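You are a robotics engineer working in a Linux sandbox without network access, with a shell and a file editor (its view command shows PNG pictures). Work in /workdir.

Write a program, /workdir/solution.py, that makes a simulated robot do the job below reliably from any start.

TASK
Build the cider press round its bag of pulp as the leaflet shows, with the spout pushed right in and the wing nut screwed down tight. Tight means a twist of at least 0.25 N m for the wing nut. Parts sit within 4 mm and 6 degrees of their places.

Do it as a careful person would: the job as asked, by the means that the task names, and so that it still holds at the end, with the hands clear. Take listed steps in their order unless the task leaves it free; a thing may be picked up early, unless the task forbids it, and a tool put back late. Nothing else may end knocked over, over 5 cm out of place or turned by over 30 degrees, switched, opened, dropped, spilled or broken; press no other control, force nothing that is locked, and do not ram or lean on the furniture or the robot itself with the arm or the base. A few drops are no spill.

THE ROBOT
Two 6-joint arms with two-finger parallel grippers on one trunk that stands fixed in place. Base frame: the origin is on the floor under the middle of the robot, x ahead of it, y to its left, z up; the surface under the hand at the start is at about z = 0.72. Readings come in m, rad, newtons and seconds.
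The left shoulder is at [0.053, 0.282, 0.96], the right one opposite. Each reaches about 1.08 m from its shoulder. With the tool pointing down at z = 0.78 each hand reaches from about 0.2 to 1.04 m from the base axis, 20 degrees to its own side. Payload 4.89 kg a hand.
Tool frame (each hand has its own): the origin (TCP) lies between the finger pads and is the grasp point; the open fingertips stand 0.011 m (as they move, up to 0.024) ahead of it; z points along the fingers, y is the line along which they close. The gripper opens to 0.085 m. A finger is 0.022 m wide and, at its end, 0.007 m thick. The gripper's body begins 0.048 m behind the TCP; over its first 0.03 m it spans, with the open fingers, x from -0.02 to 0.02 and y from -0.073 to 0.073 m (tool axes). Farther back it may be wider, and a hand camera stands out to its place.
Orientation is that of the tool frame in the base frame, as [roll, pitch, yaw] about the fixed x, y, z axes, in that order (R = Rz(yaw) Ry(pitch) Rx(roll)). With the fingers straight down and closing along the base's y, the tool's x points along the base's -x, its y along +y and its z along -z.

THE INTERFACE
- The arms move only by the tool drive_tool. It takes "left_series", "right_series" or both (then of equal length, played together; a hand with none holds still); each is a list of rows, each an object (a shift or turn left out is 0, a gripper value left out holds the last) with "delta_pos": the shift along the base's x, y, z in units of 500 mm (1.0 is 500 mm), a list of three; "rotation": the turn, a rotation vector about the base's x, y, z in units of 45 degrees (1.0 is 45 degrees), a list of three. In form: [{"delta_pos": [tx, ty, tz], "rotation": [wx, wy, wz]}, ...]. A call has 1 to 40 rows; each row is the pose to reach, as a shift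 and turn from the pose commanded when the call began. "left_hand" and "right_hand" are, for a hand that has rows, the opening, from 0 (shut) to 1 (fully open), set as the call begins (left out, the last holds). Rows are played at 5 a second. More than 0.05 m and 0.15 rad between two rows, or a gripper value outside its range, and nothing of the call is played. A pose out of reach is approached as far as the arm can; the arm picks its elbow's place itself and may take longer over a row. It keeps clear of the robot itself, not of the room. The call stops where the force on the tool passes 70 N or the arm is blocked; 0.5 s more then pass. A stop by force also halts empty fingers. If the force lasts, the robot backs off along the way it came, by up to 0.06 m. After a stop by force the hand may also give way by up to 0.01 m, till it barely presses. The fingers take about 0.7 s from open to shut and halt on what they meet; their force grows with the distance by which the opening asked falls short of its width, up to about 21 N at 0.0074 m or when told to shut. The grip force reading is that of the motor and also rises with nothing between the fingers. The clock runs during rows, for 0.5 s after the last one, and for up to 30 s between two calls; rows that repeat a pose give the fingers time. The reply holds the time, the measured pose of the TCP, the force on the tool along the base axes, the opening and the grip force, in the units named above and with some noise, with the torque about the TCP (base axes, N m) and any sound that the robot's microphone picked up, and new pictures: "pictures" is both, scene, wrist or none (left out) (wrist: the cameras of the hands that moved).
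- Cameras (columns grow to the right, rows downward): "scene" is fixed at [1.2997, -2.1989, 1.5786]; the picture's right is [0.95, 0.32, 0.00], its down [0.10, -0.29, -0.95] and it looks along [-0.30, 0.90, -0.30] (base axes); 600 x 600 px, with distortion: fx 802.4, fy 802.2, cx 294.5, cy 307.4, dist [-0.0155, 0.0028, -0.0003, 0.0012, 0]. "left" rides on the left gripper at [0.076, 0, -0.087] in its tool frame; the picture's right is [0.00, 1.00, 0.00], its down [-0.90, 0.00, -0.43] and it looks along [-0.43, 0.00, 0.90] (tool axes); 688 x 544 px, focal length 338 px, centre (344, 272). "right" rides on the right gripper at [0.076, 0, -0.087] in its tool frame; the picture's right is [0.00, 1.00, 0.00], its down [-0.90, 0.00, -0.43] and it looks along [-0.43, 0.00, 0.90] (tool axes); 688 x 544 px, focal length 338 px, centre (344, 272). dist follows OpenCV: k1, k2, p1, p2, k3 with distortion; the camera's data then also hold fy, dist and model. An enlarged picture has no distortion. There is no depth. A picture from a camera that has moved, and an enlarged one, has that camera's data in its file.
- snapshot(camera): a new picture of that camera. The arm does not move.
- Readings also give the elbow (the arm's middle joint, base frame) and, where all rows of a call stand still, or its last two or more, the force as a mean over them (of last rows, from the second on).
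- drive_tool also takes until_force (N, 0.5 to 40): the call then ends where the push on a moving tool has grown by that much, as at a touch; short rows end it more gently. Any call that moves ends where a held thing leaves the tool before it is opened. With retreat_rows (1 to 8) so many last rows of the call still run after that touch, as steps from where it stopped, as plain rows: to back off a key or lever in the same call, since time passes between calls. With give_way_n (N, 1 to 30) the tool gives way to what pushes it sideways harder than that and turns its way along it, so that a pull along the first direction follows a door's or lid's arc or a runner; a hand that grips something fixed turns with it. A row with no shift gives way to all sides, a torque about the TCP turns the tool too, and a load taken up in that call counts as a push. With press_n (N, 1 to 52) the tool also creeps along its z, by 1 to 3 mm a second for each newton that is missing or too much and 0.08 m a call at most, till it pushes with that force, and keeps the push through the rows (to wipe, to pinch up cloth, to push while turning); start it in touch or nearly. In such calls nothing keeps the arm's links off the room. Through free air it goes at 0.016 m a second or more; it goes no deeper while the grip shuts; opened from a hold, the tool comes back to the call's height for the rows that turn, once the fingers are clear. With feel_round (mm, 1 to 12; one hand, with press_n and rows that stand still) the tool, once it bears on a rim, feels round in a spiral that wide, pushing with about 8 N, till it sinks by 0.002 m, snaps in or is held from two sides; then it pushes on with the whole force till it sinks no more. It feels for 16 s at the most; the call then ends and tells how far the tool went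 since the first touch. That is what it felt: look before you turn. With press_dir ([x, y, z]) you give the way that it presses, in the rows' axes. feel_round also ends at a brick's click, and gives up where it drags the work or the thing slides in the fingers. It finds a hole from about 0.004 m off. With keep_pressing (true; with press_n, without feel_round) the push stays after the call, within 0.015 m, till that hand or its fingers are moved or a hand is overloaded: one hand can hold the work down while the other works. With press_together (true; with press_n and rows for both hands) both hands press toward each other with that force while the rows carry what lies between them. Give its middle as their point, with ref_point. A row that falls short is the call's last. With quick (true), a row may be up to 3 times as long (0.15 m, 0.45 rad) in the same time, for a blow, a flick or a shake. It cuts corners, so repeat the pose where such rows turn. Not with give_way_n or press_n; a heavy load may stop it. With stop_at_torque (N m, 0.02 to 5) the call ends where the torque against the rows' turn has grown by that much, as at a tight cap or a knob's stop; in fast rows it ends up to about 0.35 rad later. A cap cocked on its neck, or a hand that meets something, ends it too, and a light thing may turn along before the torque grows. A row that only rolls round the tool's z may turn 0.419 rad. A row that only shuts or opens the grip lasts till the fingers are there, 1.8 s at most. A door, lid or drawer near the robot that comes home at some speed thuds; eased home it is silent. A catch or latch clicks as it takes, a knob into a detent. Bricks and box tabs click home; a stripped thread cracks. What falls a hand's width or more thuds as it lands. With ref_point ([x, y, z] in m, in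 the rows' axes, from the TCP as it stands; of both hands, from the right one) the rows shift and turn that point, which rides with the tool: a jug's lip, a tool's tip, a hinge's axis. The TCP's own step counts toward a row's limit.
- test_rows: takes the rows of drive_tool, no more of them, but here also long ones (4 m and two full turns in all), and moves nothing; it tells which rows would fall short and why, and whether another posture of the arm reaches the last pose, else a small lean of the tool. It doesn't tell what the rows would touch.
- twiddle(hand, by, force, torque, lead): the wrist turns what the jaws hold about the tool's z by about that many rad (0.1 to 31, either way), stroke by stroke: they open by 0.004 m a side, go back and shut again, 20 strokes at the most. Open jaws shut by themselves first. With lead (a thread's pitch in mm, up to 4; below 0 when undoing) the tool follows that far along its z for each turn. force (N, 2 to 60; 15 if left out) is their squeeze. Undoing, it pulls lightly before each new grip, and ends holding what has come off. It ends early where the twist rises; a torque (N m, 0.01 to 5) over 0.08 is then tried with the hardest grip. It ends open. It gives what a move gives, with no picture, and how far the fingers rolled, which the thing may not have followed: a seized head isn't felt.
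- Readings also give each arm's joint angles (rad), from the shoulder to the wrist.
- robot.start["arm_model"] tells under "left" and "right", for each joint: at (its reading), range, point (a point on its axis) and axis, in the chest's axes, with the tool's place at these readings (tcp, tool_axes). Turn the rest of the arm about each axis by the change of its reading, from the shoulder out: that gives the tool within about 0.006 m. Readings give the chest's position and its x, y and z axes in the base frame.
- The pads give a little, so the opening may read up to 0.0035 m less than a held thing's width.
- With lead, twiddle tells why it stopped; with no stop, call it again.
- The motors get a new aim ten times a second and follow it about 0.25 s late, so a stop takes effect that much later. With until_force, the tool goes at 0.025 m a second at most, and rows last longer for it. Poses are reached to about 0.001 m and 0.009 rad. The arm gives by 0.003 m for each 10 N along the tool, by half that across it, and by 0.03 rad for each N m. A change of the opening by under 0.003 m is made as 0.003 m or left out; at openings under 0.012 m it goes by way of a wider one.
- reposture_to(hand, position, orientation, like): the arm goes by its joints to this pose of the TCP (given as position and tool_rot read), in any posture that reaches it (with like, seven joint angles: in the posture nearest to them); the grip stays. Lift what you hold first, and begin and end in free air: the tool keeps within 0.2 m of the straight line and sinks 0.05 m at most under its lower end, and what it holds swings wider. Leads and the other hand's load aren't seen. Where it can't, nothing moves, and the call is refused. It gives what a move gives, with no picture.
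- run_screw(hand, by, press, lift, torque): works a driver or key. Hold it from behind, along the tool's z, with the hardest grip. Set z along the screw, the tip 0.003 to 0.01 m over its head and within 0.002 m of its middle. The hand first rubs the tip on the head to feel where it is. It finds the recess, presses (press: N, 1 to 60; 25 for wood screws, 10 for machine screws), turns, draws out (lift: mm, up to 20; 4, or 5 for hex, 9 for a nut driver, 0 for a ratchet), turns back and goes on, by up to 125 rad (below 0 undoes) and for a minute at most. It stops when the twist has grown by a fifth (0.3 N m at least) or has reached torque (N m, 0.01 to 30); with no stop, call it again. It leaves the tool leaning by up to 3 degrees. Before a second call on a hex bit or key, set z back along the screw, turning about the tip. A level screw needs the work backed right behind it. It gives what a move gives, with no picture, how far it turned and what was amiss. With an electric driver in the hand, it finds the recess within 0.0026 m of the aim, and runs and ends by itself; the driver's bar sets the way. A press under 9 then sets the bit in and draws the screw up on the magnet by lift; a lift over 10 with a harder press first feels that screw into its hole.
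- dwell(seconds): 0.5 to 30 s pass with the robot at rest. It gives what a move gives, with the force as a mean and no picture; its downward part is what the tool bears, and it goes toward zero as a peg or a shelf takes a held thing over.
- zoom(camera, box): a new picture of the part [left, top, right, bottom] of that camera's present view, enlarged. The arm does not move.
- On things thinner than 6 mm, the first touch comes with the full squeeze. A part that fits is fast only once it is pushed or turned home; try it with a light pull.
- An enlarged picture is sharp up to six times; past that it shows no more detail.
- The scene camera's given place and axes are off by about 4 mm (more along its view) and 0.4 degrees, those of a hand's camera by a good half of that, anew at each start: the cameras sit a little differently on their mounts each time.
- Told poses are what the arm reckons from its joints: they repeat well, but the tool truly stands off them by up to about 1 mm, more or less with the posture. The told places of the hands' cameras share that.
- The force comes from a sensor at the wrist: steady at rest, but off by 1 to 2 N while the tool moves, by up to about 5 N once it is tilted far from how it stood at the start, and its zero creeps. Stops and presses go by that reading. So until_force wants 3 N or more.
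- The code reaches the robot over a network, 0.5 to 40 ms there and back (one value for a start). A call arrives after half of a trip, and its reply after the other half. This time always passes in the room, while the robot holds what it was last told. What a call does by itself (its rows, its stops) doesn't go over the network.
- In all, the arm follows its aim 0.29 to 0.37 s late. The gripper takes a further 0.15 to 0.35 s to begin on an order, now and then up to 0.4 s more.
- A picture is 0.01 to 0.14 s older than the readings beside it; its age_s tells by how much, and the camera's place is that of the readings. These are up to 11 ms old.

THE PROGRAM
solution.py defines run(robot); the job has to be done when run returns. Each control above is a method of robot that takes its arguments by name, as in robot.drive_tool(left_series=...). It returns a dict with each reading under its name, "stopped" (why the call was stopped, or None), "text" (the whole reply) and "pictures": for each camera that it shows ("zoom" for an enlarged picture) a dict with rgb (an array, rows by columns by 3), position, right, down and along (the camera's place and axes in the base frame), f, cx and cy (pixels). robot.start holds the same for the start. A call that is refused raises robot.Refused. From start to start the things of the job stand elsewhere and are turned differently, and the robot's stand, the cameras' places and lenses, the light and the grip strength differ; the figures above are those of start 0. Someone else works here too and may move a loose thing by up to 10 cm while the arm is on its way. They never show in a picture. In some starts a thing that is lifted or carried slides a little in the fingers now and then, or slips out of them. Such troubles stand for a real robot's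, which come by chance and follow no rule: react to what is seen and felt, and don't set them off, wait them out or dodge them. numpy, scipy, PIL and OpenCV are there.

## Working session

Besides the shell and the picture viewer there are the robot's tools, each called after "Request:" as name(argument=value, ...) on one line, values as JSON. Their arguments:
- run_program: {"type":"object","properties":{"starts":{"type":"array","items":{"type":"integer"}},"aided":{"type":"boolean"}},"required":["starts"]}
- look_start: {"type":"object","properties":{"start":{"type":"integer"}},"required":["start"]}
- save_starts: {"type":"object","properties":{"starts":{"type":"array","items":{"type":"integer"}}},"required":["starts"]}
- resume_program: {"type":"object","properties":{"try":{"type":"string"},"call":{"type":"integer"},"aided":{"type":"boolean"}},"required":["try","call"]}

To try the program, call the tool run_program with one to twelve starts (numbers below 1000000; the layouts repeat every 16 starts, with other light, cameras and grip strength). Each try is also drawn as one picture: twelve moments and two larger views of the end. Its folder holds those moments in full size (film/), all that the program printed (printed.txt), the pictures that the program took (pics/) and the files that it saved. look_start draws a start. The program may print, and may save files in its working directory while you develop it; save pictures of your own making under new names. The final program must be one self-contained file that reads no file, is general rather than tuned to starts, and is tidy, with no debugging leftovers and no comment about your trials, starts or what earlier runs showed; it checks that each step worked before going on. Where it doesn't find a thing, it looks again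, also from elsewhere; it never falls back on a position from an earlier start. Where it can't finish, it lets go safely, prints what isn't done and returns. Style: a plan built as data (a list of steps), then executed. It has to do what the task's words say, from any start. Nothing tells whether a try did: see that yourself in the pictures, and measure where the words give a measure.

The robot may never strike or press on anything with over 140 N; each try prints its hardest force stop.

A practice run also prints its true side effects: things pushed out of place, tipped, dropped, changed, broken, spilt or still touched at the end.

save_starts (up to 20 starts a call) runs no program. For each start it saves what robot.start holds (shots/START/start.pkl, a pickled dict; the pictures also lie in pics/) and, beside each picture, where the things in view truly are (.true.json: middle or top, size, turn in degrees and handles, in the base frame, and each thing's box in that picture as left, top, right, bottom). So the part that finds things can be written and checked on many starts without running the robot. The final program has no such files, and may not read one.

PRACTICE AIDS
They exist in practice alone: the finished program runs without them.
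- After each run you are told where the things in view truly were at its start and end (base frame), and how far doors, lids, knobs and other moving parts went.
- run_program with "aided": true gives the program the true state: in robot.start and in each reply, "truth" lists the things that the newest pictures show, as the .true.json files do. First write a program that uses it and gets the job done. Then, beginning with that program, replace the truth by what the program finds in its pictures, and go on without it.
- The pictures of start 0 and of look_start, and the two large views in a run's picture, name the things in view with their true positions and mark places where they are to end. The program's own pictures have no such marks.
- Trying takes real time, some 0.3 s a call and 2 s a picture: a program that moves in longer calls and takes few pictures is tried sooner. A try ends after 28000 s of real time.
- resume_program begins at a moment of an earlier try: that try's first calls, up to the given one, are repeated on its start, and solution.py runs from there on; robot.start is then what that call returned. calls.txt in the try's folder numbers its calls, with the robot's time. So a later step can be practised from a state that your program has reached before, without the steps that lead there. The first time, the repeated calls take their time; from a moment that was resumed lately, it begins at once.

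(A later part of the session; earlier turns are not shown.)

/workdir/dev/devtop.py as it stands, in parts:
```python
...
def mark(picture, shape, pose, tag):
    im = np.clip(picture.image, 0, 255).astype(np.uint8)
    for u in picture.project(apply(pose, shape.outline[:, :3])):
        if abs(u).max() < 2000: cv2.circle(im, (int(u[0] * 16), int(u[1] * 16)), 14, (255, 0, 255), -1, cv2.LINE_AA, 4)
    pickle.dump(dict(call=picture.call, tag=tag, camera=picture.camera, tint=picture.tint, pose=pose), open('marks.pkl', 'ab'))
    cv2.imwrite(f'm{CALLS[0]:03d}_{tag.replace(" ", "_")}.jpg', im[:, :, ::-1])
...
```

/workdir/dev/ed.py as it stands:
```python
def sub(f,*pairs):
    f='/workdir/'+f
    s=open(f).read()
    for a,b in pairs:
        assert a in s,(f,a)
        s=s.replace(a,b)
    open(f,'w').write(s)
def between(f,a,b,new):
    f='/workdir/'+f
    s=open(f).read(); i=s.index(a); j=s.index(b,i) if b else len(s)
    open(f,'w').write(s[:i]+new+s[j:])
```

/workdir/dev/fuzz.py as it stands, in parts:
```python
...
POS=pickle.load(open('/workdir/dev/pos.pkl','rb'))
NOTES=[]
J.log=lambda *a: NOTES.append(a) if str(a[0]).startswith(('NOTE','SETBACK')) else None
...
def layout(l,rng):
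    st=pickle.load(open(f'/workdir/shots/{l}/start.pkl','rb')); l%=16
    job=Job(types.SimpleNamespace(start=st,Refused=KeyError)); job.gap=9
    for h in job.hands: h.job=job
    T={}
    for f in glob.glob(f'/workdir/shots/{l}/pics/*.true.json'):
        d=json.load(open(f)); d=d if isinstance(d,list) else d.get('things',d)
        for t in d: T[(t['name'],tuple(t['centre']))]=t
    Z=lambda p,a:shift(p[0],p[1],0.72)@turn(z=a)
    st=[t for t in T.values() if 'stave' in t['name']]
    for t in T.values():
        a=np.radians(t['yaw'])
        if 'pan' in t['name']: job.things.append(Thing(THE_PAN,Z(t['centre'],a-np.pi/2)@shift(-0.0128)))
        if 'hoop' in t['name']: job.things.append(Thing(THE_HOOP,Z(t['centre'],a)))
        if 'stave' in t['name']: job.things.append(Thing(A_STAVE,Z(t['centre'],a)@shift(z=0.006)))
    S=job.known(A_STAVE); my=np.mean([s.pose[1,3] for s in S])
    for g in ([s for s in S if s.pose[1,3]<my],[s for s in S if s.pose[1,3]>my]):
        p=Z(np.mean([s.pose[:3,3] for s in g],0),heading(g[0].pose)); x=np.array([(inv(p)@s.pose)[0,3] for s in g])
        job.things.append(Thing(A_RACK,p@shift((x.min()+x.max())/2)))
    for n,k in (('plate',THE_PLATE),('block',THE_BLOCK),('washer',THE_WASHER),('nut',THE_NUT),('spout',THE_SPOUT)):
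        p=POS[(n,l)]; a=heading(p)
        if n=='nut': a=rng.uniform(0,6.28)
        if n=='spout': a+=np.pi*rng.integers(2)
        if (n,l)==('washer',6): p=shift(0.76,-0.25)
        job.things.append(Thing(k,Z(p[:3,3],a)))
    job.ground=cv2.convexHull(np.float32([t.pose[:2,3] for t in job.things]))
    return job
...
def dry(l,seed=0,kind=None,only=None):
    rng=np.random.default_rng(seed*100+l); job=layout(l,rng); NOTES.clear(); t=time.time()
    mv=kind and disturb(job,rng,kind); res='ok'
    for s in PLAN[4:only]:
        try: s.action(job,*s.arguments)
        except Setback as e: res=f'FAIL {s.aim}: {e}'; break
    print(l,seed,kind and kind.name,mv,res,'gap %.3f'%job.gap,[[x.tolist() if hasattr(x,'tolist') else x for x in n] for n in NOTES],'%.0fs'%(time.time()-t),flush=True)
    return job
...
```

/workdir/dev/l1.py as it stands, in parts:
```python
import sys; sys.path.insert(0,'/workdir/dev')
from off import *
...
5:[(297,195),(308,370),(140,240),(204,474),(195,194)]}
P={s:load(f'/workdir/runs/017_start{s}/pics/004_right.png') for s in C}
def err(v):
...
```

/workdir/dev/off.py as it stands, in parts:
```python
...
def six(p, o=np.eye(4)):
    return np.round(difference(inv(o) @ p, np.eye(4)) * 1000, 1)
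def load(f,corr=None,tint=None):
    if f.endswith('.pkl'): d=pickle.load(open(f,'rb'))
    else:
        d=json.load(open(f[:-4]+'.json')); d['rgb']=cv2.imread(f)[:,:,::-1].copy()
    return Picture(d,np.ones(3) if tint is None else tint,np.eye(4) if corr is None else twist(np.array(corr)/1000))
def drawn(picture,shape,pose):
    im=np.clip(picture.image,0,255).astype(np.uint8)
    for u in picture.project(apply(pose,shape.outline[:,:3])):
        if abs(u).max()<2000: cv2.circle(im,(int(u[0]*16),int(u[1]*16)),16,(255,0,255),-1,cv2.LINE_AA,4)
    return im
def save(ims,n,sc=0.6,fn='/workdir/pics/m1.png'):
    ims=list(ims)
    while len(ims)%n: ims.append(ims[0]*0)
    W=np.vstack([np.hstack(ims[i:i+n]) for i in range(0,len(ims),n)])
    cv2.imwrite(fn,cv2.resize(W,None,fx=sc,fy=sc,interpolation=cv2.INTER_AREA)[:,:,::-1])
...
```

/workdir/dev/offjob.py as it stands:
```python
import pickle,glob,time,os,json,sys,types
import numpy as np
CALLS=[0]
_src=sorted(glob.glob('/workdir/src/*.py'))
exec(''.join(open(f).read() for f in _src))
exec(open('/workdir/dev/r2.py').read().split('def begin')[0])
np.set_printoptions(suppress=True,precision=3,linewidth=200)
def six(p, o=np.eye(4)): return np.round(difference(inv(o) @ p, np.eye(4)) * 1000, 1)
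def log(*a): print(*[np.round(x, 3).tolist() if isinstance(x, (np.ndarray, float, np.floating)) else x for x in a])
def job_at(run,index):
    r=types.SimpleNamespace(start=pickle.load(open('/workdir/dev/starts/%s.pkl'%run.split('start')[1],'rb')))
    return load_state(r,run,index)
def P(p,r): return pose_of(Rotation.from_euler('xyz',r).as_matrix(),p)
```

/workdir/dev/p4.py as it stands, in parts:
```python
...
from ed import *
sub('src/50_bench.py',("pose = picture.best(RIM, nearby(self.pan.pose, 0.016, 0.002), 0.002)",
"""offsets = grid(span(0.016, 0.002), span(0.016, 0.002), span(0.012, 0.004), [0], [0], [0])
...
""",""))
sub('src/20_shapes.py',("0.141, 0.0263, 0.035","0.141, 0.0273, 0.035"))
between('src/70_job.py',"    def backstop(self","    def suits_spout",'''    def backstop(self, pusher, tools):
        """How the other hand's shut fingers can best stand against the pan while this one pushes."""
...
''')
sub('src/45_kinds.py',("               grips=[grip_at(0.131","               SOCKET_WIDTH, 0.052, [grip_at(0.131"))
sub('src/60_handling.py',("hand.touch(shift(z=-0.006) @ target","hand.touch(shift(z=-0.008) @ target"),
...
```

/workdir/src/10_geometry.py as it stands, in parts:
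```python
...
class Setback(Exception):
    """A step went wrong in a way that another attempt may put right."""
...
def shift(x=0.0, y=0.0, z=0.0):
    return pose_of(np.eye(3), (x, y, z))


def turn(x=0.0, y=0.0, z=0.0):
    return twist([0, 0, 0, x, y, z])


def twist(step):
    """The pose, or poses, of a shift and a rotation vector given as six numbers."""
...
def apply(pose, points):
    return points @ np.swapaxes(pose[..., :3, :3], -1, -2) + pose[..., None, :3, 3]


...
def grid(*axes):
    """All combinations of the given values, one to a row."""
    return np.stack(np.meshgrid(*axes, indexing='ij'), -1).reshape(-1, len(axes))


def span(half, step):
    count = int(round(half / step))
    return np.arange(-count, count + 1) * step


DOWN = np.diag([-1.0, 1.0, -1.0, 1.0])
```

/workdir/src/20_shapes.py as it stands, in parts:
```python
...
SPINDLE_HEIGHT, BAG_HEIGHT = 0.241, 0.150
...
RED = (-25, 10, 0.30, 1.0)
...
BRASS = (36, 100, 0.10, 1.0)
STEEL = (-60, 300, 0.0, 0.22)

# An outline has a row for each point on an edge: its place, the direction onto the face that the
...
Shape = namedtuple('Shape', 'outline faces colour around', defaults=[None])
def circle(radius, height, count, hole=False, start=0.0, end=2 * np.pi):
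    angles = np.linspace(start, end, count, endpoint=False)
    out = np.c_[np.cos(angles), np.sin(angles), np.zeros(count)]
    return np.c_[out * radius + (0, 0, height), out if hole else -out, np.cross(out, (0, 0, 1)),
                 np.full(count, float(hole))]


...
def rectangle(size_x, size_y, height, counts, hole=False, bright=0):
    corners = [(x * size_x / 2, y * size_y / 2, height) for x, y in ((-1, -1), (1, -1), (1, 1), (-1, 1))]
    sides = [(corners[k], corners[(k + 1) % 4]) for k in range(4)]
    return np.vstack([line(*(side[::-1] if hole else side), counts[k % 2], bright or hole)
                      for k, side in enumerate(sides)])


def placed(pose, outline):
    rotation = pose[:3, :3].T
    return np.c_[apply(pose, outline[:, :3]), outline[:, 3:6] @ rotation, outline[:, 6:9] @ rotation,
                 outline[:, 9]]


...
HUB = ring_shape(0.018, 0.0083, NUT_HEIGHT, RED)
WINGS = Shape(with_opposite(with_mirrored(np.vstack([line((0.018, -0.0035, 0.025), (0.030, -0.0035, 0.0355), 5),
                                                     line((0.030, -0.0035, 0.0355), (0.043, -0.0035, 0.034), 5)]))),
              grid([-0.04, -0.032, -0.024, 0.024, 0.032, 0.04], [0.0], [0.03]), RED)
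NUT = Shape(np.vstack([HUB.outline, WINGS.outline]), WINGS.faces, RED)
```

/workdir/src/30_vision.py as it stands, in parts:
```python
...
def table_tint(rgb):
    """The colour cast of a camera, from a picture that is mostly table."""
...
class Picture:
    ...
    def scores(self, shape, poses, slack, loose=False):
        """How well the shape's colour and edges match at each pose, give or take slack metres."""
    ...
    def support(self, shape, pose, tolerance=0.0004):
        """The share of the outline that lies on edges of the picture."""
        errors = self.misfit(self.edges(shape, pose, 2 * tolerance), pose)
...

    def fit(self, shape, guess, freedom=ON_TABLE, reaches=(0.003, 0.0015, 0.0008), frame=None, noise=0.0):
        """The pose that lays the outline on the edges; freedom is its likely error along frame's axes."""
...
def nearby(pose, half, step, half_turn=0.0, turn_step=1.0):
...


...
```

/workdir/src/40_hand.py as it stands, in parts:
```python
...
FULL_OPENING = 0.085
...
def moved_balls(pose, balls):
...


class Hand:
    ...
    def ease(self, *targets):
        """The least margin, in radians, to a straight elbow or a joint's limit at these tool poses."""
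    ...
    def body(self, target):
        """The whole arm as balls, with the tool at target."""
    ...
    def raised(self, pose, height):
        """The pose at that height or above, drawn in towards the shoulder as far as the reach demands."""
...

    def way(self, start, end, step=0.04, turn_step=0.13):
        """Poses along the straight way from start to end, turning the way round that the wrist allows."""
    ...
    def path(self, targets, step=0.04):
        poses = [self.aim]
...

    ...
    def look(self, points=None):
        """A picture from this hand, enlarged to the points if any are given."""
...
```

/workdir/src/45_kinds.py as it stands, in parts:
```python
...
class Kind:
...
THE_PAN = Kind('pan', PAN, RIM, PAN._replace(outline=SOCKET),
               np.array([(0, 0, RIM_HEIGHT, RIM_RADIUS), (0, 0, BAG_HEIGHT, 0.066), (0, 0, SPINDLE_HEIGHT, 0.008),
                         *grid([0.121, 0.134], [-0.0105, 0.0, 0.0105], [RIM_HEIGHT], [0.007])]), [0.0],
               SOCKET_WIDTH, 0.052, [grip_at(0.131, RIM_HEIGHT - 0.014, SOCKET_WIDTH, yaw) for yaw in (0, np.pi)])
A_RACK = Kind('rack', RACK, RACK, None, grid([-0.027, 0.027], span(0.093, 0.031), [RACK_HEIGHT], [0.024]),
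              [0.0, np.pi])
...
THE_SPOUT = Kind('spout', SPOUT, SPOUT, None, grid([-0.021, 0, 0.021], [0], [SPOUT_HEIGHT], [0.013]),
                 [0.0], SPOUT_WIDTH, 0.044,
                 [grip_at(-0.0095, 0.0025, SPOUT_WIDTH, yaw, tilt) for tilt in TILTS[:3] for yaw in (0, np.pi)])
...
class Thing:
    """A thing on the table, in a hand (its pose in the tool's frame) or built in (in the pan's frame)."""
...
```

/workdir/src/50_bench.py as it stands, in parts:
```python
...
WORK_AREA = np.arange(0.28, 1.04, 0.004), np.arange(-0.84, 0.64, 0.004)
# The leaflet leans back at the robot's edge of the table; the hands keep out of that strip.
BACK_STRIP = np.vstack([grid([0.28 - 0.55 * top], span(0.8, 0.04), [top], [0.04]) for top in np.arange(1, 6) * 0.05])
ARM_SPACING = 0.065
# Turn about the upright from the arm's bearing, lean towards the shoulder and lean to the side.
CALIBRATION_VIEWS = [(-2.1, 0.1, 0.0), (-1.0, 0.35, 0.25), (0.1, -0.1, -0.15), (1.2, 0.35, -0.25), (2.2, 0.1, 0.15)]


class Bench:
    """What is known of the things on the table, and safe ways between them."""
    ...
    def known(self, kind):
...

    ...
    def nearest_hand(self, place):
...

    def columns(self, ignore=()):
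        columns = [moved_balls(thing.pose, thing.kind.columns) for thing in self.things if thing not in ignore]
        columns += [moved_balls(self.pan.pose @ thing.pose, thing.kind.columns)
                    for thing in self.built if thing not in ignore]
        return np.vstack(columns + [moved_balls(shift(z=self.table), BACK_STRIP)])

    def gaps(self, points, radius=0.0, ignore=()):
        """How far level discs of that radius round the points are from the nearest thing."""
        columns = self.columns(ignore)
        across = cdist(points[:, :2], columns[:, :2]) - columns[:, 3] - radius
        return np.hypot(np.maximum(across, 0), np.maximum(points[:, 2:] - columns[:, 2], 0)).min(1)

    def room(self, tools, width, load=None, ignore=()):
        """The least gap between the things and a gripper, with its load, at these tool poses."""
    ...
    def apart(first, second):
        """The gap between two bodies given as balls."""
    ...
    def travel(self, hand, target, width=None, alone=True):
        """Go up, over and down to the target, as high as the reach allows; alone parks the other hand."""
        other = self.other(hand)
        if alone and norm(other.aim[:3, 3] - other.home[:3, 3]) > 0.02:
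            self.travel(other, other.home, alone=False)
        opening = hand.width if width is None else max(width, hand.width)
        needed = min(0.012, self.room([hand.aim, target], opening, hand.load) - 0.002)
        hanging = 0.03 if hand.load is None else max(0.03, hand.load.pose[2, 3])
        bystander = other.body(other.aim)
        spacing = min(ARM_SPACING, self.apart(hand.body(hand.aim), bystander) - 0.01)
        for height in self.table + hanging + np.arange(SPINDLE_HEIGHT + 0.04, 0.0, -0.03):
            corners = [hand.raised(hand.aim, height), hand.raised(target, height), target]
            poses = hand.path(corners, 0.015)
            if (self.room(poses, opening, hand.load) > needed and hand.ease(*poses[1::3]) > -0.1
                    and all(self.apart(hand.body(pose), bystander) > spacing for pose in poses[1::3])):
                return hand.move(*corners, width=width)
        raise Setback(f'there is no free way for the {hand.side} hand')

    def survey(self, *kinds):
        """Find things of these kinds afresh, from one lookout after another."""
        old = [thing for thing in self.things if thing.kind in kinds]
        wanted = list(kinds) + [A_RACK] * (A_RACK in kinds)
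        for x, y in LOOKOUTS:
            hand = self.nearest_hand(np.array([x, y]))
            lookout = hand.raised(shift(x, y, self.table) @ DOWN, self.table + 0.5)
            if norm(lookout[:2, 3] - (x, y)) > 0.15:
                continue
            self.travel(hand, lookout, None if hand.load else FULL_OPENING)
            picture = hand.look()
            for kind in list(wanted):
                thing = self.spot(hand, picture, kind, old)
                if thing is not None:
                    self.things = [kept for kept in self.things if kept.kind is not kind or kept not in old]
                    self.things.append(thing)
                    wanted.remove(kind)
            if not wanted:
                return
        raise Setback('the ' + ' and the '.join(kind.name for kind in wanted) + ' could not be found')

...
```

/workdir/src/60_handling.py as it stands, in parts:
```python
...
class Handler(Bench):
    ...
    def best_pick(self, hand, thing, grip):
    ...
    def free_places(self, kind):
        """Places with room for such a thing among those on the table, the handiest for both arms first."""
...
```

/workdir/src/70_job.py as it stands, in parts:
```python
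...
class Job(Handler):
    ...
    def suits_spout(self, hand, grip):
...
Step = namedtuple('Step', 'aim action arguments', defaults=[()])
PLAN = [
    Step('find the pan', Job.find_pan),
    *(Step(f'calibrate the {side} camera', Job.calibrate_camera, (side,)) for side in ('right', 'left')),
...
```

View /workdir/pics/m1.png

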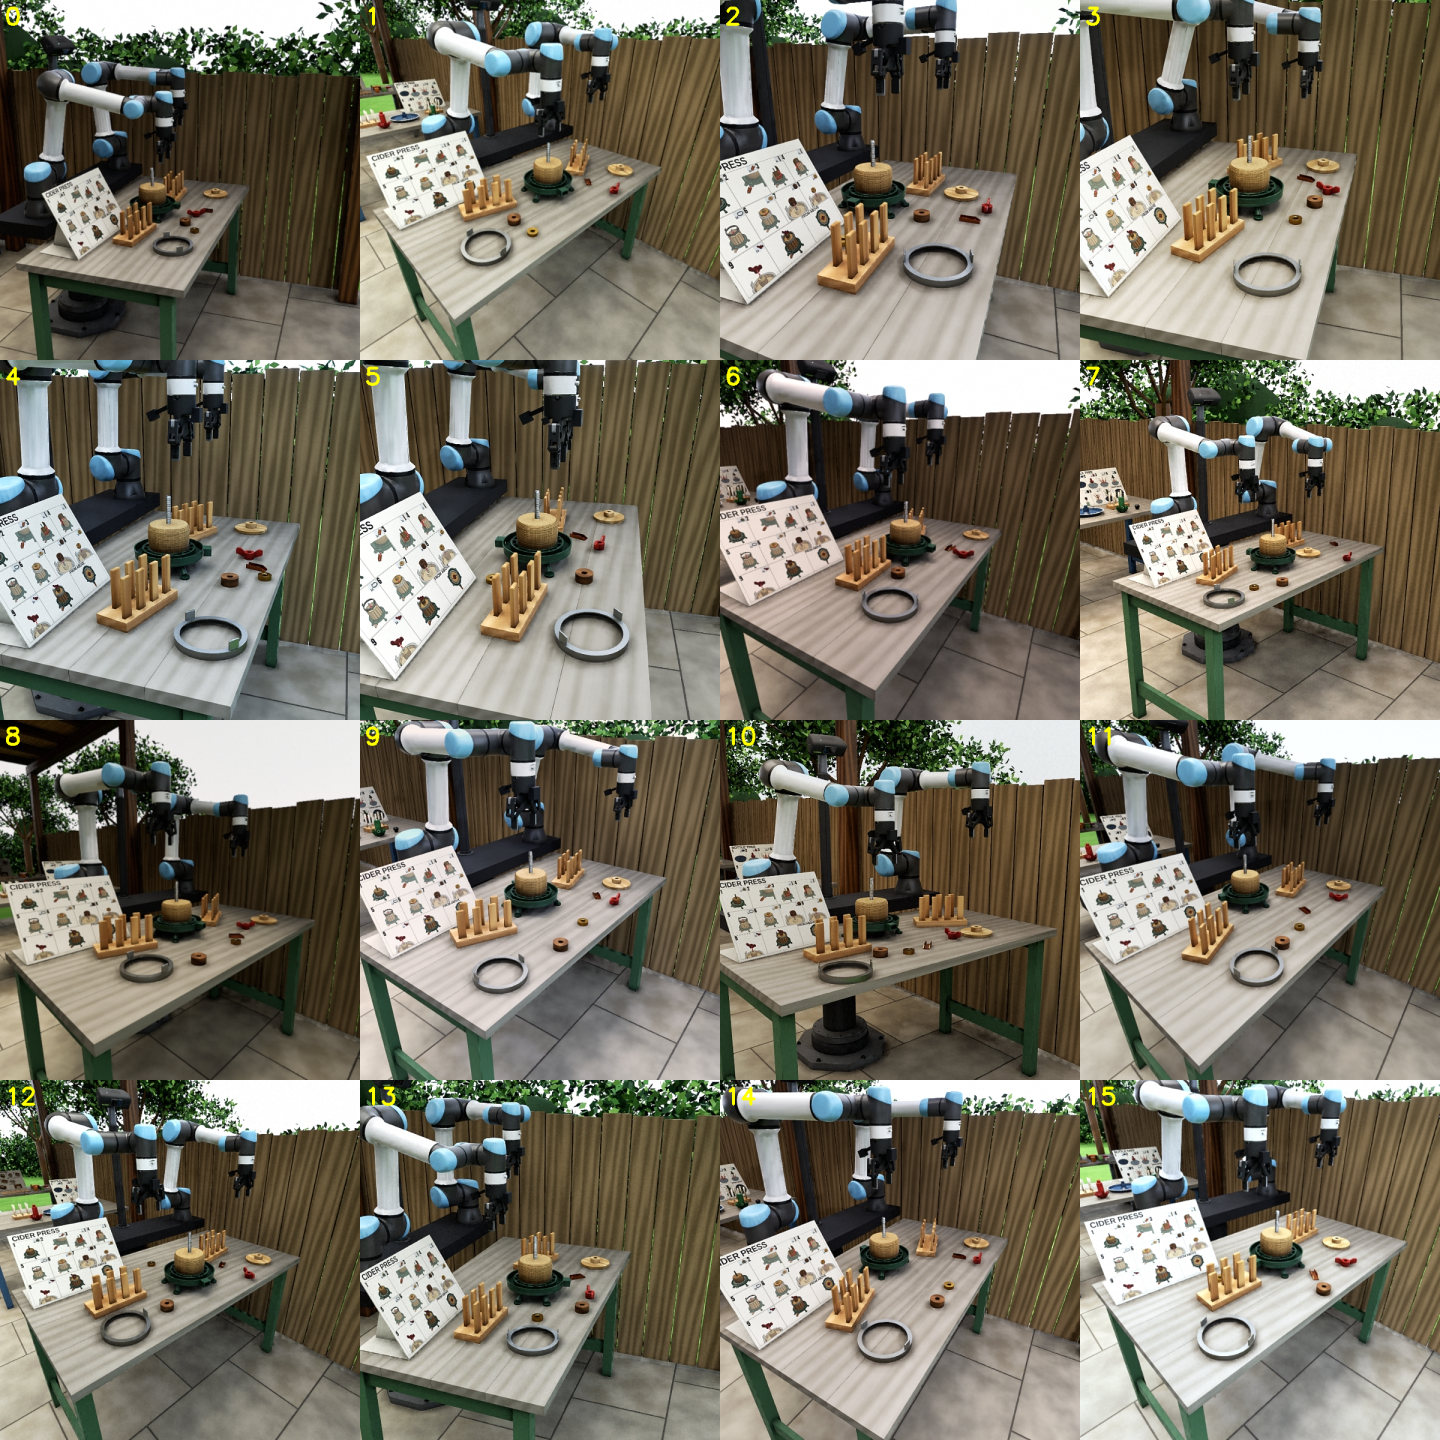

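```bash
cd /workdir && python - <<'E'
import sys; sys.path.insert(0,'dev')
from ed import *
sub('src/20_shapes.py',("STEEL = (-60, 300, 0.0, 0.22)\n","GREY = (-60, 300, 0.0, 0.22)\n"),("STEEL","GREY"),
("NUT = Shape(np.vstack([HUB.outline, WINGS.outline]), WINGS.faces, RED)\n","""NUT = Shape(np.vstack([HUB.outline, WINGS.outline]), WINGS.faces, RED)

# The leaflet leans back; its frame has its origin in the middle of its foot.
LEAFLET_PAGE = turn(y=1.02) @ shift(-0.151)
LEAFLET = Shape(placed(LEAFLET_PAGE, rectangle(0.3, 0.431, 0.0, (30, 40), bright=1)),
                apply(LEAFLET_PAGE, grid([-0.145, 0.145], span(0.2, 0.05), [0.0])), GREY)
"""))
sub('src/30_vision.py',("STEEL","GREY"))
sub('src/45_kinds.py',("A_RACK = Kind(","""THE_LEAFLET = Kind('leaflet', LEAFLET, LEAFLET, None,
                   np.vstack([grid([-0.613 * top], span(0.2, 0.025), [top + 0.015], [0.02])
                              for top in np.arange(0.02, 0.26, 0.028)]), [0.0])
A_RACK = Kind("""))
E
cat > dev/l2.py <<'E'
import sys; sys.path.insert(0,'/workdir/dev')
from off import *
def find(p,y):
    places=grid(np.arange(0.25,0.7,0.008),y+span(0.3,0.008),[0.72],[0],[0],span(0.16,0.04))
    poses=twist(places); s=p.scores(LEAFLET,poses,0.005); b=poses[s.argmax()]
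    far=norm(poses[:,:2,3]-b[:2,3],axis=1)>0.04
    b=p.fit(LEAFLET,b,[0.01,0.01,0.002,1e-5,1e-5,0.1],(0.008,0.004,0.002))
    return b,s.max(),s[far].max(),p.support(LEAFLET,b,0.003)
ims=[]
for s in (17,8,15,5):
    f=f'/workdir/runs/017_start{s}/pics/004_right.png'
    tint=table_tint(cv2.imread(f'/workdir/runs/017_start{s}/pics/000_right.png')[:,:,::-1])
    p=load(f,None,tint); t=time.time(); b,*r=find(p,-0.55); print(s,six(b),np.round(r,2),time.time()-t); ims.append(drawn(p,LEAFLET,b))
save(ims,2,0.6)
ims=[];L={}
for s in range(16):
    p=load(f'/workdir/shots/{s}/pics/000_scene.png'); p.masks[GREY]=np.ones(p.image.shape[:2],bool); b,*r=find(p,-0.55); print(s,six(b),np.round(r,2)); ims.append(drawn(p,LEAFLET,b)); L[s]=b
save(ims,4,0.45,'/workdir/pics/m2.png'); pickle.dump(L,open('/workdir/dev/leaf.pkl','wb'))
E
python dev/l2.py
```

```text
17 [ 373.4 -561.9  719.     0.    -0.     4. ] [0.53 0.45 0.79] 1.0353283882141113
8 [ 406.9 -525.5  718.7    0.    -0.     0.2] [0.57 0.43 0.82] 0.8927679061889648
15 [ 527.1 -578.   721.1    0.    -0.   -67.1] [0.66 0.54 0.98] 0.9572906494140625
5 [ 361.8 -580.   718.8    0.     0.     6.7] [0.7  0.5  0.82] 0.9068818092346191
0 [ 395.3 -471.5  711.    -0.     0.   -53.9] [0.89 0.7  0.86]
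1 [ 377.7 -537.5  719.    -0.     0.    41.7] [0.79 0.63 0.76]
2 [ 414.5 -394.9  720.1   -0.     0.   140.4] [0.62 0.58 0.49]
3 [ 360.6 -521.2  726.5   -0.     0.    23.9] [0.57 0.5  0.66]
4 [ 374.  -552.7  720.3   -0.    -0.    37.4] [0.63 0.58 0.71]
5 [ 359.2 -561.5  721.1   -0.    -0.     7.1] [0.56 0.53 0.66]
6 [ 337.5 -529.2  716.2   -0.     0.   -11.9] [0.76 0.66 0.72]
7 [ 383.2 -517.9  735.1   -0.     0.    73.2] [0.83 0.68 0.96]
8 [ 416.3 -506.7  719.4   -0.     0.    45.2] [0.76 0.68 0.77]
9 [ 380.4 -543.3  723.5   -0.     0.    21.4] [0.74 0.63 0.86]
10 [ 423.3 -454.8  728.3   -0.     0.   142.6] [0.75 0.68 0.86]
11 [ 417.9 -412.2  720.9   -0.     0.    69. ] [0.76 0.56 0.79]
12 [ 427.2 -496.3  715.8   -0.    -0.    49.9] [0.78 0.6  0.7 ]
13 [ 469.4 -564.8  722.    -0.     0.    44.7] [0.87 0.66 0.91]
14 [ 430.3 -508.3  719.3   -0.    -0.    28.3] [0.78 0.59 0.81]
15 [ 521.5 -557.   719.5   -0.     0.   -35.8] [0.8  0.63 0.66]
```

View /workdir/pics/m1.png

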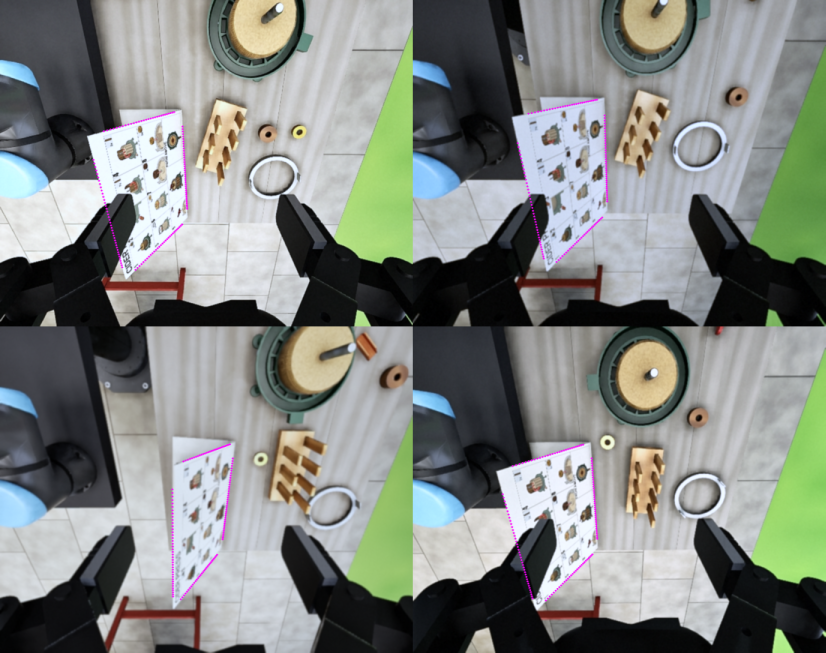

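```bash
cd /workdir && python - <<'E'
import sys; sys.path.insert(0,'dev')
from ed import *
sub('src/50_bench.py',
("""# The leaflet leans back at the robot's edge of the table; the hands keep out of that strip.
BACK_STRIP = np.vstack([grid([0.28 - 0.55 * top], span(0.8, 0.04), [top], [0.04]) for top in np.arange(1, 6) * 0.05])
""","""LEAFLET_LOOKOUTS = [(0.45, -0.3), (0.53, -0.38), (0.45, 0.3), (0.53, 0.38)]
"""),
("        return np.vstack(columns + [moved_balls(shift(z=self.table), BACK_STRIP)])","        return np.vstack([np.empty((0, 4))] + columns)"),
("np.maximum(points[:, 2:] - columns[:, 2], 0)).min(1)","np.maximum(points[:, 2:] - columns[:, 2], 0)).min(1, initial=1.0)"),
("    def survey(self, *kinds):",'''    def find_leaflet(self):
        """Find the leaflet, so that the hands can keep off it."""
        for x, y in LEAFLET_LOOKOUTS:
            hand, side = self.nearest_hand(np.array([x, y])), np.sign(y)
            self.travel(hand, shift(x, y, self.table + 0.55) @ turn(z=side * np.pi / 2) @ DOWN, FULL_OPENING)
            picture = hand.look()
            poses = nearby(shift(x, y + side * 0.22, self.table), 0.28, 0.008, 0.2, 0.04)
            likely = poses[np.argsort(-picture.scores(LEAFLET, poses, 0.005))[:60:4]]
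            pose = max((picture.fit(LEAFLET, guess, reaches=(0.008, 0.004, 0.002)) for guess in likely),
                       key=lambda pose: picture.support(LEAFLET, pose, 0.003))
            log('leaflet', picture.support(LEAFLET, pose, 0.003), six(pose))  #DEV
            mark(picture, LEAFLET, pose, 'leaflet')  #DEV
            if picture.support(LEAFLET, pose, 0.003) > 0.6:
                return self.things.append(Thing(THE_LEAFLET, pose))
        raise Setback('the leaflet could not be found')

    def survey(self, *kinds):'''))
sub('src/70_job.py',("    Step('find the pan', Job.find_pan),","    Step('find the leaflet', Job.find_leaflet),\n    Step('find the pan', Job.find_pan),"))
sub('dev/fuzz.py',("PLAN[4:only]","PLAN[5:only]"),
("    job.ground=cv2","    p=LEAF[l]; job.things.append(Thing(THE_LEAFLET,Z(p[:3,3]-(0,0.02,0),0.0) if l not in (2,10) else Z((0.33,-0.47),0)))\n    job.ground=cv2"),
("NOTES=[]","NOTES=[]; LEAF=pickle.load(open('/workdir/dev/leaf.pkl','rb'))"))
E
(python dev/fuzz.py "range(0,16,2)" [0] > /tmp/f0.txt 2>&1 &  python dev/fuzz.py "range(1,16,2)" [0] > /tmp/f1.txt 2>&1; wait); cat /tmp/f0.txt /tmp/f1.txt | cut -c1-250
```

```text
0 0 None None ok gap 0.083 [] 8s
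2 0 None None ok gap 0.083 [] 8s
4 0 None None ok gap 0.085 [] 9s
6 0 None None ok gap 0.080 [] 7s
8 0 None None ok gap 0.080 [] 7s
10 0 None None ok gap 0.080 [] 7s
12 0 None None ok gap 0.094 [] 7s
14 0 None None ok gap 0.100 [] 7s
1 0 None None ok gap 0.111 [] 7s
3 0 None None ok gap 0.089 [] 8s
5 0 None None ok gap 0.111 [] 9s
7 0 None None FAIL push the spout into its socket: there is no free way for the right hand gap 0.098 [] 2s
9 0 None None ok gap 0.092 [] 8s
11 0 None None ok gap 0.083 [] 7s
13 0 None None ok gap 0.071 [] 8s
15 0 None None ok gap 0.083 [['NOTE room', 0.9677414321772407, 'right', [0.0, 0.0, 0.0, 0.0, 0.0, -200.0]], ['relay', 'wing nut']] 9s
```

```bash
cd /workdir && cat > dev/g1.py <<'E'
import sys; sys.path.insert(0,'/workdir/dev')
from fuzz import *
_t=Bench.travel
def travel(self,hand,target,width=None,alone=True):
    try: return _t(self,hand,target,width,alone)
    except Setback:
        other=self.other(hand); print('from',six(hand.aim@inv(DOWN)),'to',six(target@inv(DOWN)),'other',six(other.aim@inv(DOWN)))
        opening = hand.width if width is None else max(width, hand.width)
        print('needed',self.room([hand.aim, target], opening, hand.load),'ease',hand.ease(hand.aim),hand.ease(target))
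        B=other.body(other.aim)
        for height in self.table+0.03+np.arange(0.281,0,-0.03):
            corners = [hand.raised(hand.aim, height), hand.raised(target, height), target]; poses=hand.path(corners,0.015)
            e=hand.ease(*poses[1::3])
            print(round(height,3),round(self.room(poses,opening,hand.load),4),round(e,3),e>-0.5 and round(min(self.apart(hand.body(p),B) for p in poses[1::3]),3),corners[0][:3,3],corners[1][:3,3])
        raise
Bench.travel=travel
dry(*eval(sys.argv[1]))
E
python dev/g1.py "7,0" | cut -c1-200
```

```text
from [ 389.8 -420.  1200.     0.     0.     0. ] to [ 618.2 -151.9  941.3  231.   485.6  340. ] other [ 398.1 -209.7  828.    -0.    -0.   279.3]
needed 0.037534366648269014 ease 0.7499999999347818 0.7285284587453216
1.031 0.0375 0.729 0.063 [ 0.39 -0.42  1.2 ] [ 0.618 -0.152  1.031]
1.001 0.0375 0.729 0.059 [ 0.39 -0.42  1.2 ] [ 0.618 -0.152  1.001]
0.971 0.0372 0.729 0.055 [ 0.39 -0.42  1.2 ] [ 0.618 -0.152  0.971]
0.941 0.0162 0.729 0.053 [ 0.39 -0.42  1.2 ] [ 0.618 -0.152  0.941]
0.911 0.0162 0.729 0.053 [ 0.39 -0.42  1.2 ] [ 0.618 -0.152  0.941]
0.881 0.0162 0.729 0.053 [ 0.39 -0.42  1.2 ] [ 0.618 -0.152  0.941]
0.851 0.0162 0.729 0.053 [ 0.39 -0.42  1.2 ] [ 0.618 -0.152  0.941]
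0.821 0.0162 0.729 0.053 [ 0.39 -0.42  1.2 ] [ 0.618 -0.152  0.941]
0.791 0.0162 0.729 0.053 [ 0.39 -0.42  1.2 ] [ 0.618 -0.152  0.941]
0.761 0.0162 0.729 0.053 [ 0.39 -0.42  1.2 ] [ 0.618 -0.152  0.941]
7 0 None None FAIL push the spout into its socket: there is no free way for the right hand gap 0.098 [] 3s
```

```bash
cd /workdir && python - <<'E'
import sys; sys.path.insert(0,'dev')
from ed import *
sub('src/50_bench.py',
("""        for height in self.table + hanging + np.arange(SPINDLE_HEIGHT + 0.04, 0.0, -0.03):
            corners = [hand.raised(hand.aim, height), hand.raised(target, height), target]
            poses = hand.path(corners, 0.015)
""","""        heights = self.table + hanging + np.arange(SPINDLE_HEIGHT + 0.04, 0.0, -0.03)
        for (ahead, outward), height in product(DETOURS, heights):
            corners = [hand.raised(hand.aim, height), hand.raised(target, height), target]
            if ahead or outward:
                across = hand.way(*corners[:2])
                corners.insert(1, shift(ahead, outward * np.sign(hand.base[1])) @ across[len(across) // 2])
            poses = hand.path(corners, 0.015)
"""),
("ARM_SPACING = 0.065\n","ARM_SPACING = 0.065\n# How far the middle of a way may be shifted ahead and to the arm's own side.\nDETOURS = [(0.0, 0.0), (0.08, 0.08), (0.12, 0.0), (0.0, 0.12), (-0.08, 0.08), (-0.1, 0.0)]\n"))
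E
python dev/fuzz.py "[7]" [0] | cut -c1-250
(python dev/fuzz.py "range(0,16,2)" "range(1,5)" THE_PAN > /tmp/f0.txt 2>&1 &  python dev/fuzz.py "range(1,16,2)" "range(1,5)" THE_PAN > /tmp/f1.txt 2>&1; wait); cat /tmp/f0.txt /tmp/f1.txt | grep -v "ok gap 0.0[6-9].*\[\] \|ok gap 0.1.*\[\] " | cut -c1-250;  cat /tmp/f0.txt /tmp/f1.txt | wc -l
```

```text
7 0 None None ok gap 0.071 [] 9s
0 1 pan [0.064, -0.008] FAIL start the wing nut on the spindle: no hand can bring the wing nut to its place gap 0.090 [['relay', 'wing nut']] 8s
0 4 pan [-0.061, 0.03] FAIL push the spout into its socket: no hand can bring the spout to its place gap 9.000 [['relay', 'spout']] 0s
4 2 pan [-0.045, -0.041] FAIL push the spout into its socket: there is no free way for the left hand gap 0.120 [] 4s
6 1 pan [0.053, 0.051] FAIL start the wing nut on the spindle: no hand can bring the wing nut to its place gap 0.080 [['relay', 'wing nut']] 7s
14 4 pan [-0.072, -0.023] ok gap 0.058 [] 8s
5 4 pan [0.032, 0.071] FAIL push the spout into its socket: no hand can bring the spout to its place gap 9.000 [['relay', 'spout']] 1s
7 1 pan [-0.087, -0.001] FAIL push the spout into its socket: there is no free way for the left hand gap 0.279 [] 6s
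7 2 pan [0.059, -0.053] FAIL push the spout into its socket: there is no free way for the right hand gap 0.081 [] 5s
11 1 pan [-0.083, -0.003] ok gap 0.083 [['NOTE room', 0.6567966497286672, 'left', [0.0, 0.0, 0.0, 0.0, 0.0, -200.0]]] 8s
11 3 pan [-0.054, -0.066] FAIL push the spout into its socket: there is no room in front of the socket gap 9.000 [] 0s
13 1 pan [0.049, 0.064] FAIL start the wing nut on the spindle: no hand can bring the wing nut to its place gap 0.085 [['NOTE room', 0.9758585799258023, 'right', [-20.0, 0.0, 0.0, 0.0, 0.0, -200.0]], ['relay', 'wing nut']] 9s
13 4 pan [0.038, 0.047] FAIL push the spout into its socket: there is no free way for the right hand gap 0.238 [] 4s
15 1 pan [-0.088, -0.025] ok gap 0.111 [['relay', 'wing nut']] 9s
15 2 pan [-0.053, -0.008] ok gap 0.083 [['relay', 'wing nut']] 8s
15 3 pan [-0.048, 0.038] ok gap 0.083 [['relay', 'wing nut']] 9s
15 4 pan [0.029, 0.069] FAIL slip the plate on the spindle: there is no free way for the right hand gap 0.083 [] 7s
64
```

```bash
cd /workdir && cat > dev/g2.py <<'E'
import sys; sys.path.insert(0,'/workdir/dev')
from fuzz import *
def plot(job,title):
    im=np.full((420,620,3),255,np.uint8); S=560
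    px=lambda p:(int((0.4-p[1])*S),int((0.95-p[0])*S))
    for x,y,top,r in job.columns(): cv2.circle(im,px((x,y)),max(1,int(r*S)),(int(255-top*900),120,int(top*900)),1)
    for h in job.hands:
        for x,y,z,r in h.body(h.aim): cv2.circle(im,px((x,y)),int(r*S),(200,200,200),1)
    cv2.putText(im,title,(5,20),0,0.6,(0,0,0),1); return im
ims=[plot(dry(l,s,THE_PAN),f'{l} {s}') for l,s in eval(sys.argv[1])]
while len(ims)%3: ims.append(ims[0]*0)
cv2.imwrite('/workdir/pics/m1.png',cv2.resize(np.vstack([np.hstack(ims[k:k+3]) for k in range(0,len(ims),3)]),None,fx=0.8,fy=0.8,interpolation=cv2.INTER_AREA))
E
python dev/g2.py "[(0,1),(6,1),(13,1),(0,4),(5,4),(11,3),(4,2),(7,1),(7,2),(13,4),(15,4)]" >/dev/null
```

```text
(no output)
```

View /workdir/pics/m1.png

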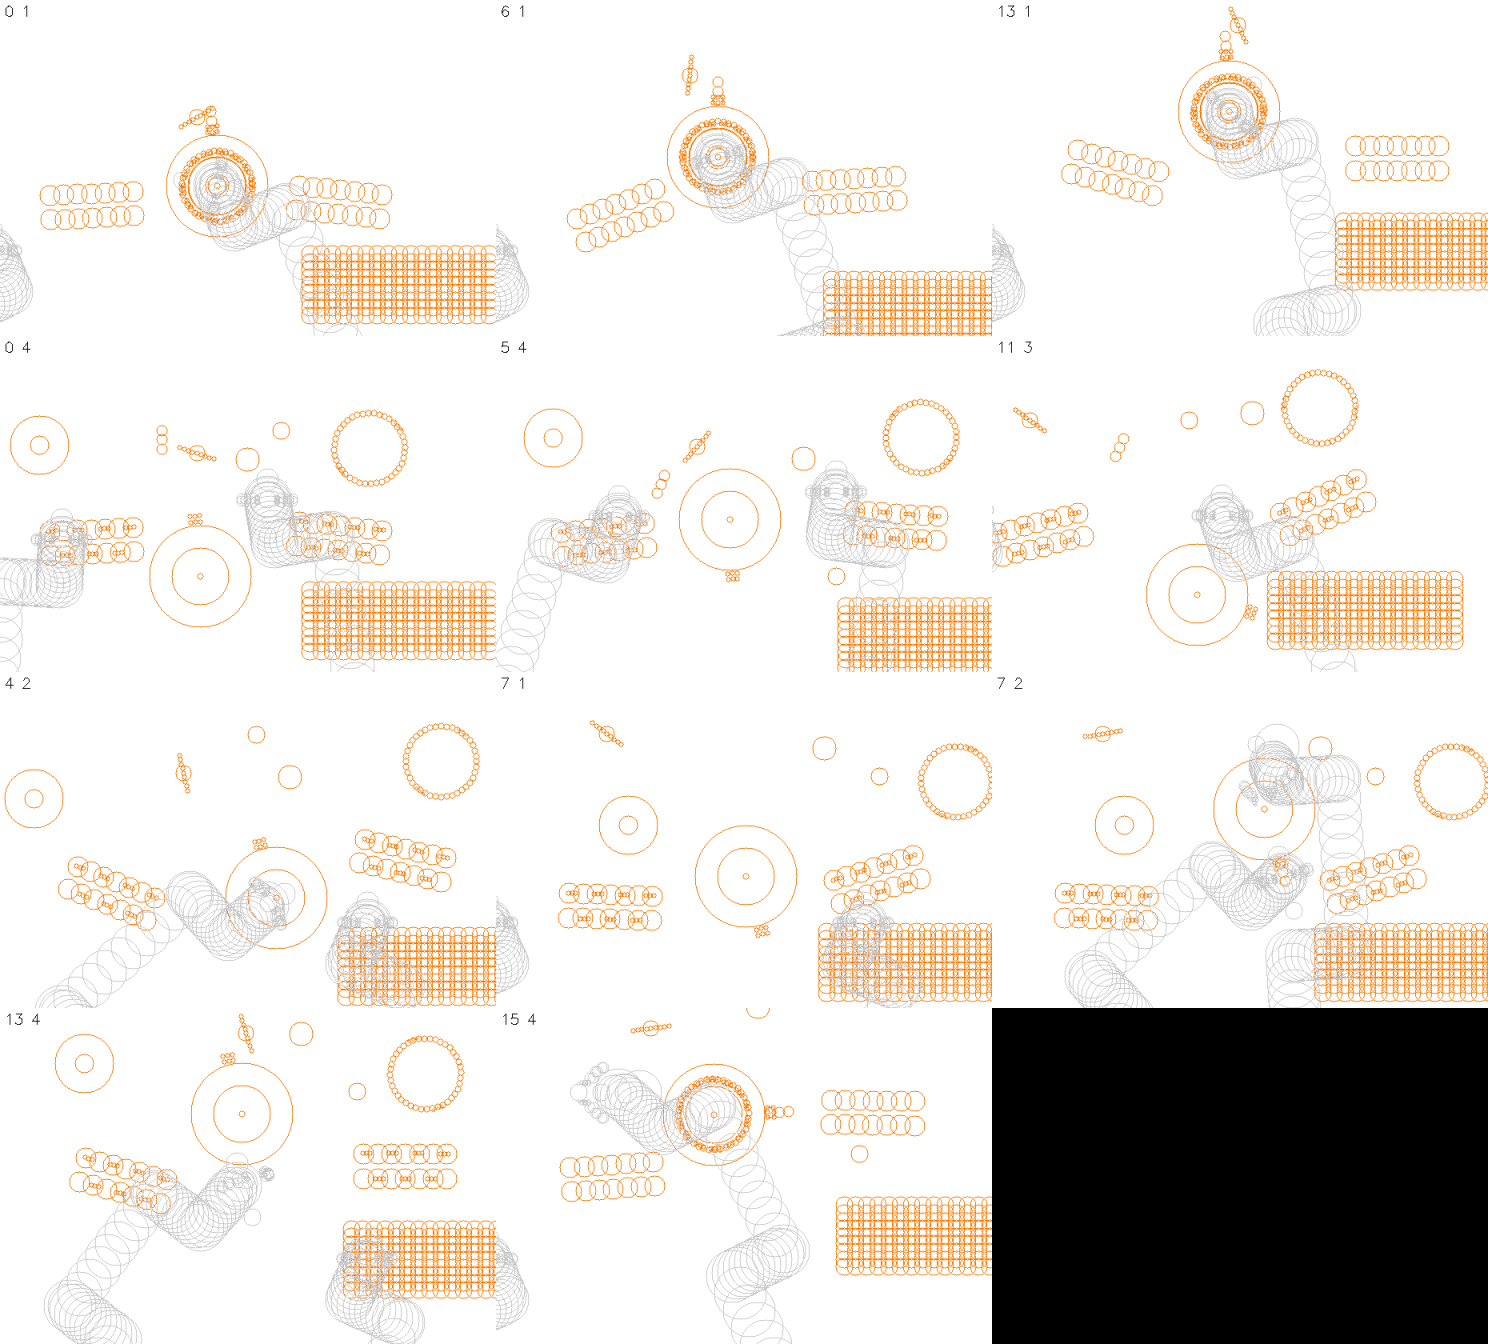

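```bash
cd /workdir && for c in 4,2 7,1 7,2 13,4 15,4; do python dev/g1.py "$c,THE_PAN" | cut -c1-170 | sed -n '1,4p;8p'; done
cat > dev/g3.py <<'E'
import sys; sys.path.insert(0,'/workdir/dev')
from fuzz import *
for l,s in ((0,4),(5,4)):
    job=dry(l,s,THE_PAN); t=job.known(THE_SPOUT)[0]
    print([[round(job.suits_spout(h,g),2) for g in THE_SPOUT.grips] for h in job.hands],[[round(job.best_pick(h,t,g).rating,2) for g in THE_SPOUT.grips] for h in job.hands]); print(job.free_places(THE_SPOUT)[:40:8,:2].tolist())
E
python dev/g3.py
```

```text
from [  436.9  -204.3  1040.4   -51.4   -91.  -1026.4] to [ 308.9 -251.6  839.  -282.9 -143.   309.2] other [ 390.2 -420.2 1200.     0.     0.     0. ]
needed 0.03596493030550442 ease 0.7498221936735999 0.7496057779818018
1.031 0.036 0.747 0.027 [ 0.437 -0.204  1.04 ] [ 0.309 -0.252  1.031]
1.001 0.036 0.747 0.028 [ 0.437 -0.204  1.04 ] [ 0.309 -0.252  1.001]
0.881 0.029 0.747 0.027 [ 0.437 -0.204  1.04 ] [ 0.309 -0.252  0.881]
from [ 389.8  420.  1200.     0.     0.     0. ] to [ 311.4 -211.1  828.    -0.     0.   279.3] other [ 389.8 -420.  1200.     0.     0.    -0. ]
needed 0.01244829305567631 ease 0.7499999999694678 0.7499999999685969
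1.031 0.0124 0.746 0.053 [0.39 0.42 1.2 ] [ 0.311 -0.211  1.031]
1.001 0.0124 0.719 0.053 [0.39 0.42 1.2 ] [ 0.311 -0.211  1.001]
0.881 0.0124 0.604 0.054 [0.39 0.42 1.2 ] [ 0.311 -0.211  0.881]
from [  671.9  -205.9   981.3  -679.4   323.1 -2703. ] to [ 389.8 -420.  1200.     0.     0.     0. ] other [ 493.5 -251.8  868.    -0.    -0.   279.3]
needed 0.003564346900334054 ease 0.10659621835725996 0.7499999999347818
1.031 0.0036 0.107 -0.005 [ 0.672 -0.206  1.031] [ 0.39 -0.42  1.2 ]
1.001 0.0036 0.107 -0.016 [ 0.672 -0.206  1.001] [ 0.39 -0.42  1.2 ]
0.881 0.0036 0.107 -0.019 [ 0.672 -0.206  0.981] [ 0.39 -0.42  1.2 ]
from [ 390.1 -419.9 1200.     0.     0.     0. ] to [897.6 -94.6 828.    0.   -0.  244.3] other [ 576.4 -167.7  839.  -286.2 -135.4  257.3]
needed 0.01244829305567631 ease 0.7499999955823567 0.20402843827044226
1.031 0.0124 0.076 0.062 [ 0.39 -0.42  1.2 ] [ 0.856 -0.111  1.031]
1.001 0.0124 0.069 0.06 [ 0.39 -0.42  1.2 ] [ 0.87  -0.105  1.001]
0.881 0.0124 0.157 0.052 [ 0.39 -0.42  1.2 ] [ 0.898 -0.095  0.881]
from [  761.1   199.9   791.2   430.6   431.2 -1526.2] to [ 705.9  -82.5 1017.2 -723.8  180.5 2565.4] other [ 389.9  420.1 1200.     0.     0.    -0. ]
needed 0.015000000000000013 ease 0.5630764022630771 0.6248778988547965
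1.031 0.015 -1.0 False [0.761 0.2   1.031] [ 0.706 -0.082  1.031]
1.001 0.0106 -1.0 False [0.761 0.2   1.001] [ 0.706 -0.082  1.017]
0.881 0.0 -1.0 False [0.761 0.2   0.881] [ 0.706 -0.082  1.017]
0 4 pan [-0.061, 0.03] FAIL push the spout into its socket: no hand can bring the spout to its place gap 9.000 [['relay', 'spout']] 0s
[[np.float64(0.97), np.float64(0.97), np.float64(0.94), np.float64(0.97), np.float64(0.97), -1], [np.float64(0.5), np.float64(1.01), np.float64(0.57), np.float64(1.01), np.float64(0.34), -1]] [[-1, -1, -1, -1, -1, -1], [-1, -1, -1, -1, -1, -1]]
[[0.6000000000000003, 0.04000000000000081], [0.6200000000000003, 0.06000000000000083], [0.6000000000000003, -0.0799999999999993], [0.5400000000000003, -0.17999999999999938], [0.6200000000000003, 0.16000000000000092]]
5 4 pan [0.032, 0.071] FAIL push the spout into its socket: no hand can bring the spout to its place gap 9.000 [['relay', 'spout']] 1s
[[np.float64(0.83), np.float64(0.83), np.float64(0.89), np.float64(0.76), np.float64(0.76), -1], [np.float64(0.87), np.float64(0.65), np.float64(0.93), np.float64(0.33), np.float64(0.32), -1]] [[-1, -1, -1, -1, -1, -1], [-1, -1, -1, -1, -1, -1]]
[[0.42000000000000015, 7.771561172376096e-16], [0.6400000000000003, 0.12000000000000088], [0.7200000000000004, 0.08000000000000085], [0.6600000000000004, 0.1400000000000009], [0.44000000000000017, -0.27999999999999947]]
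```

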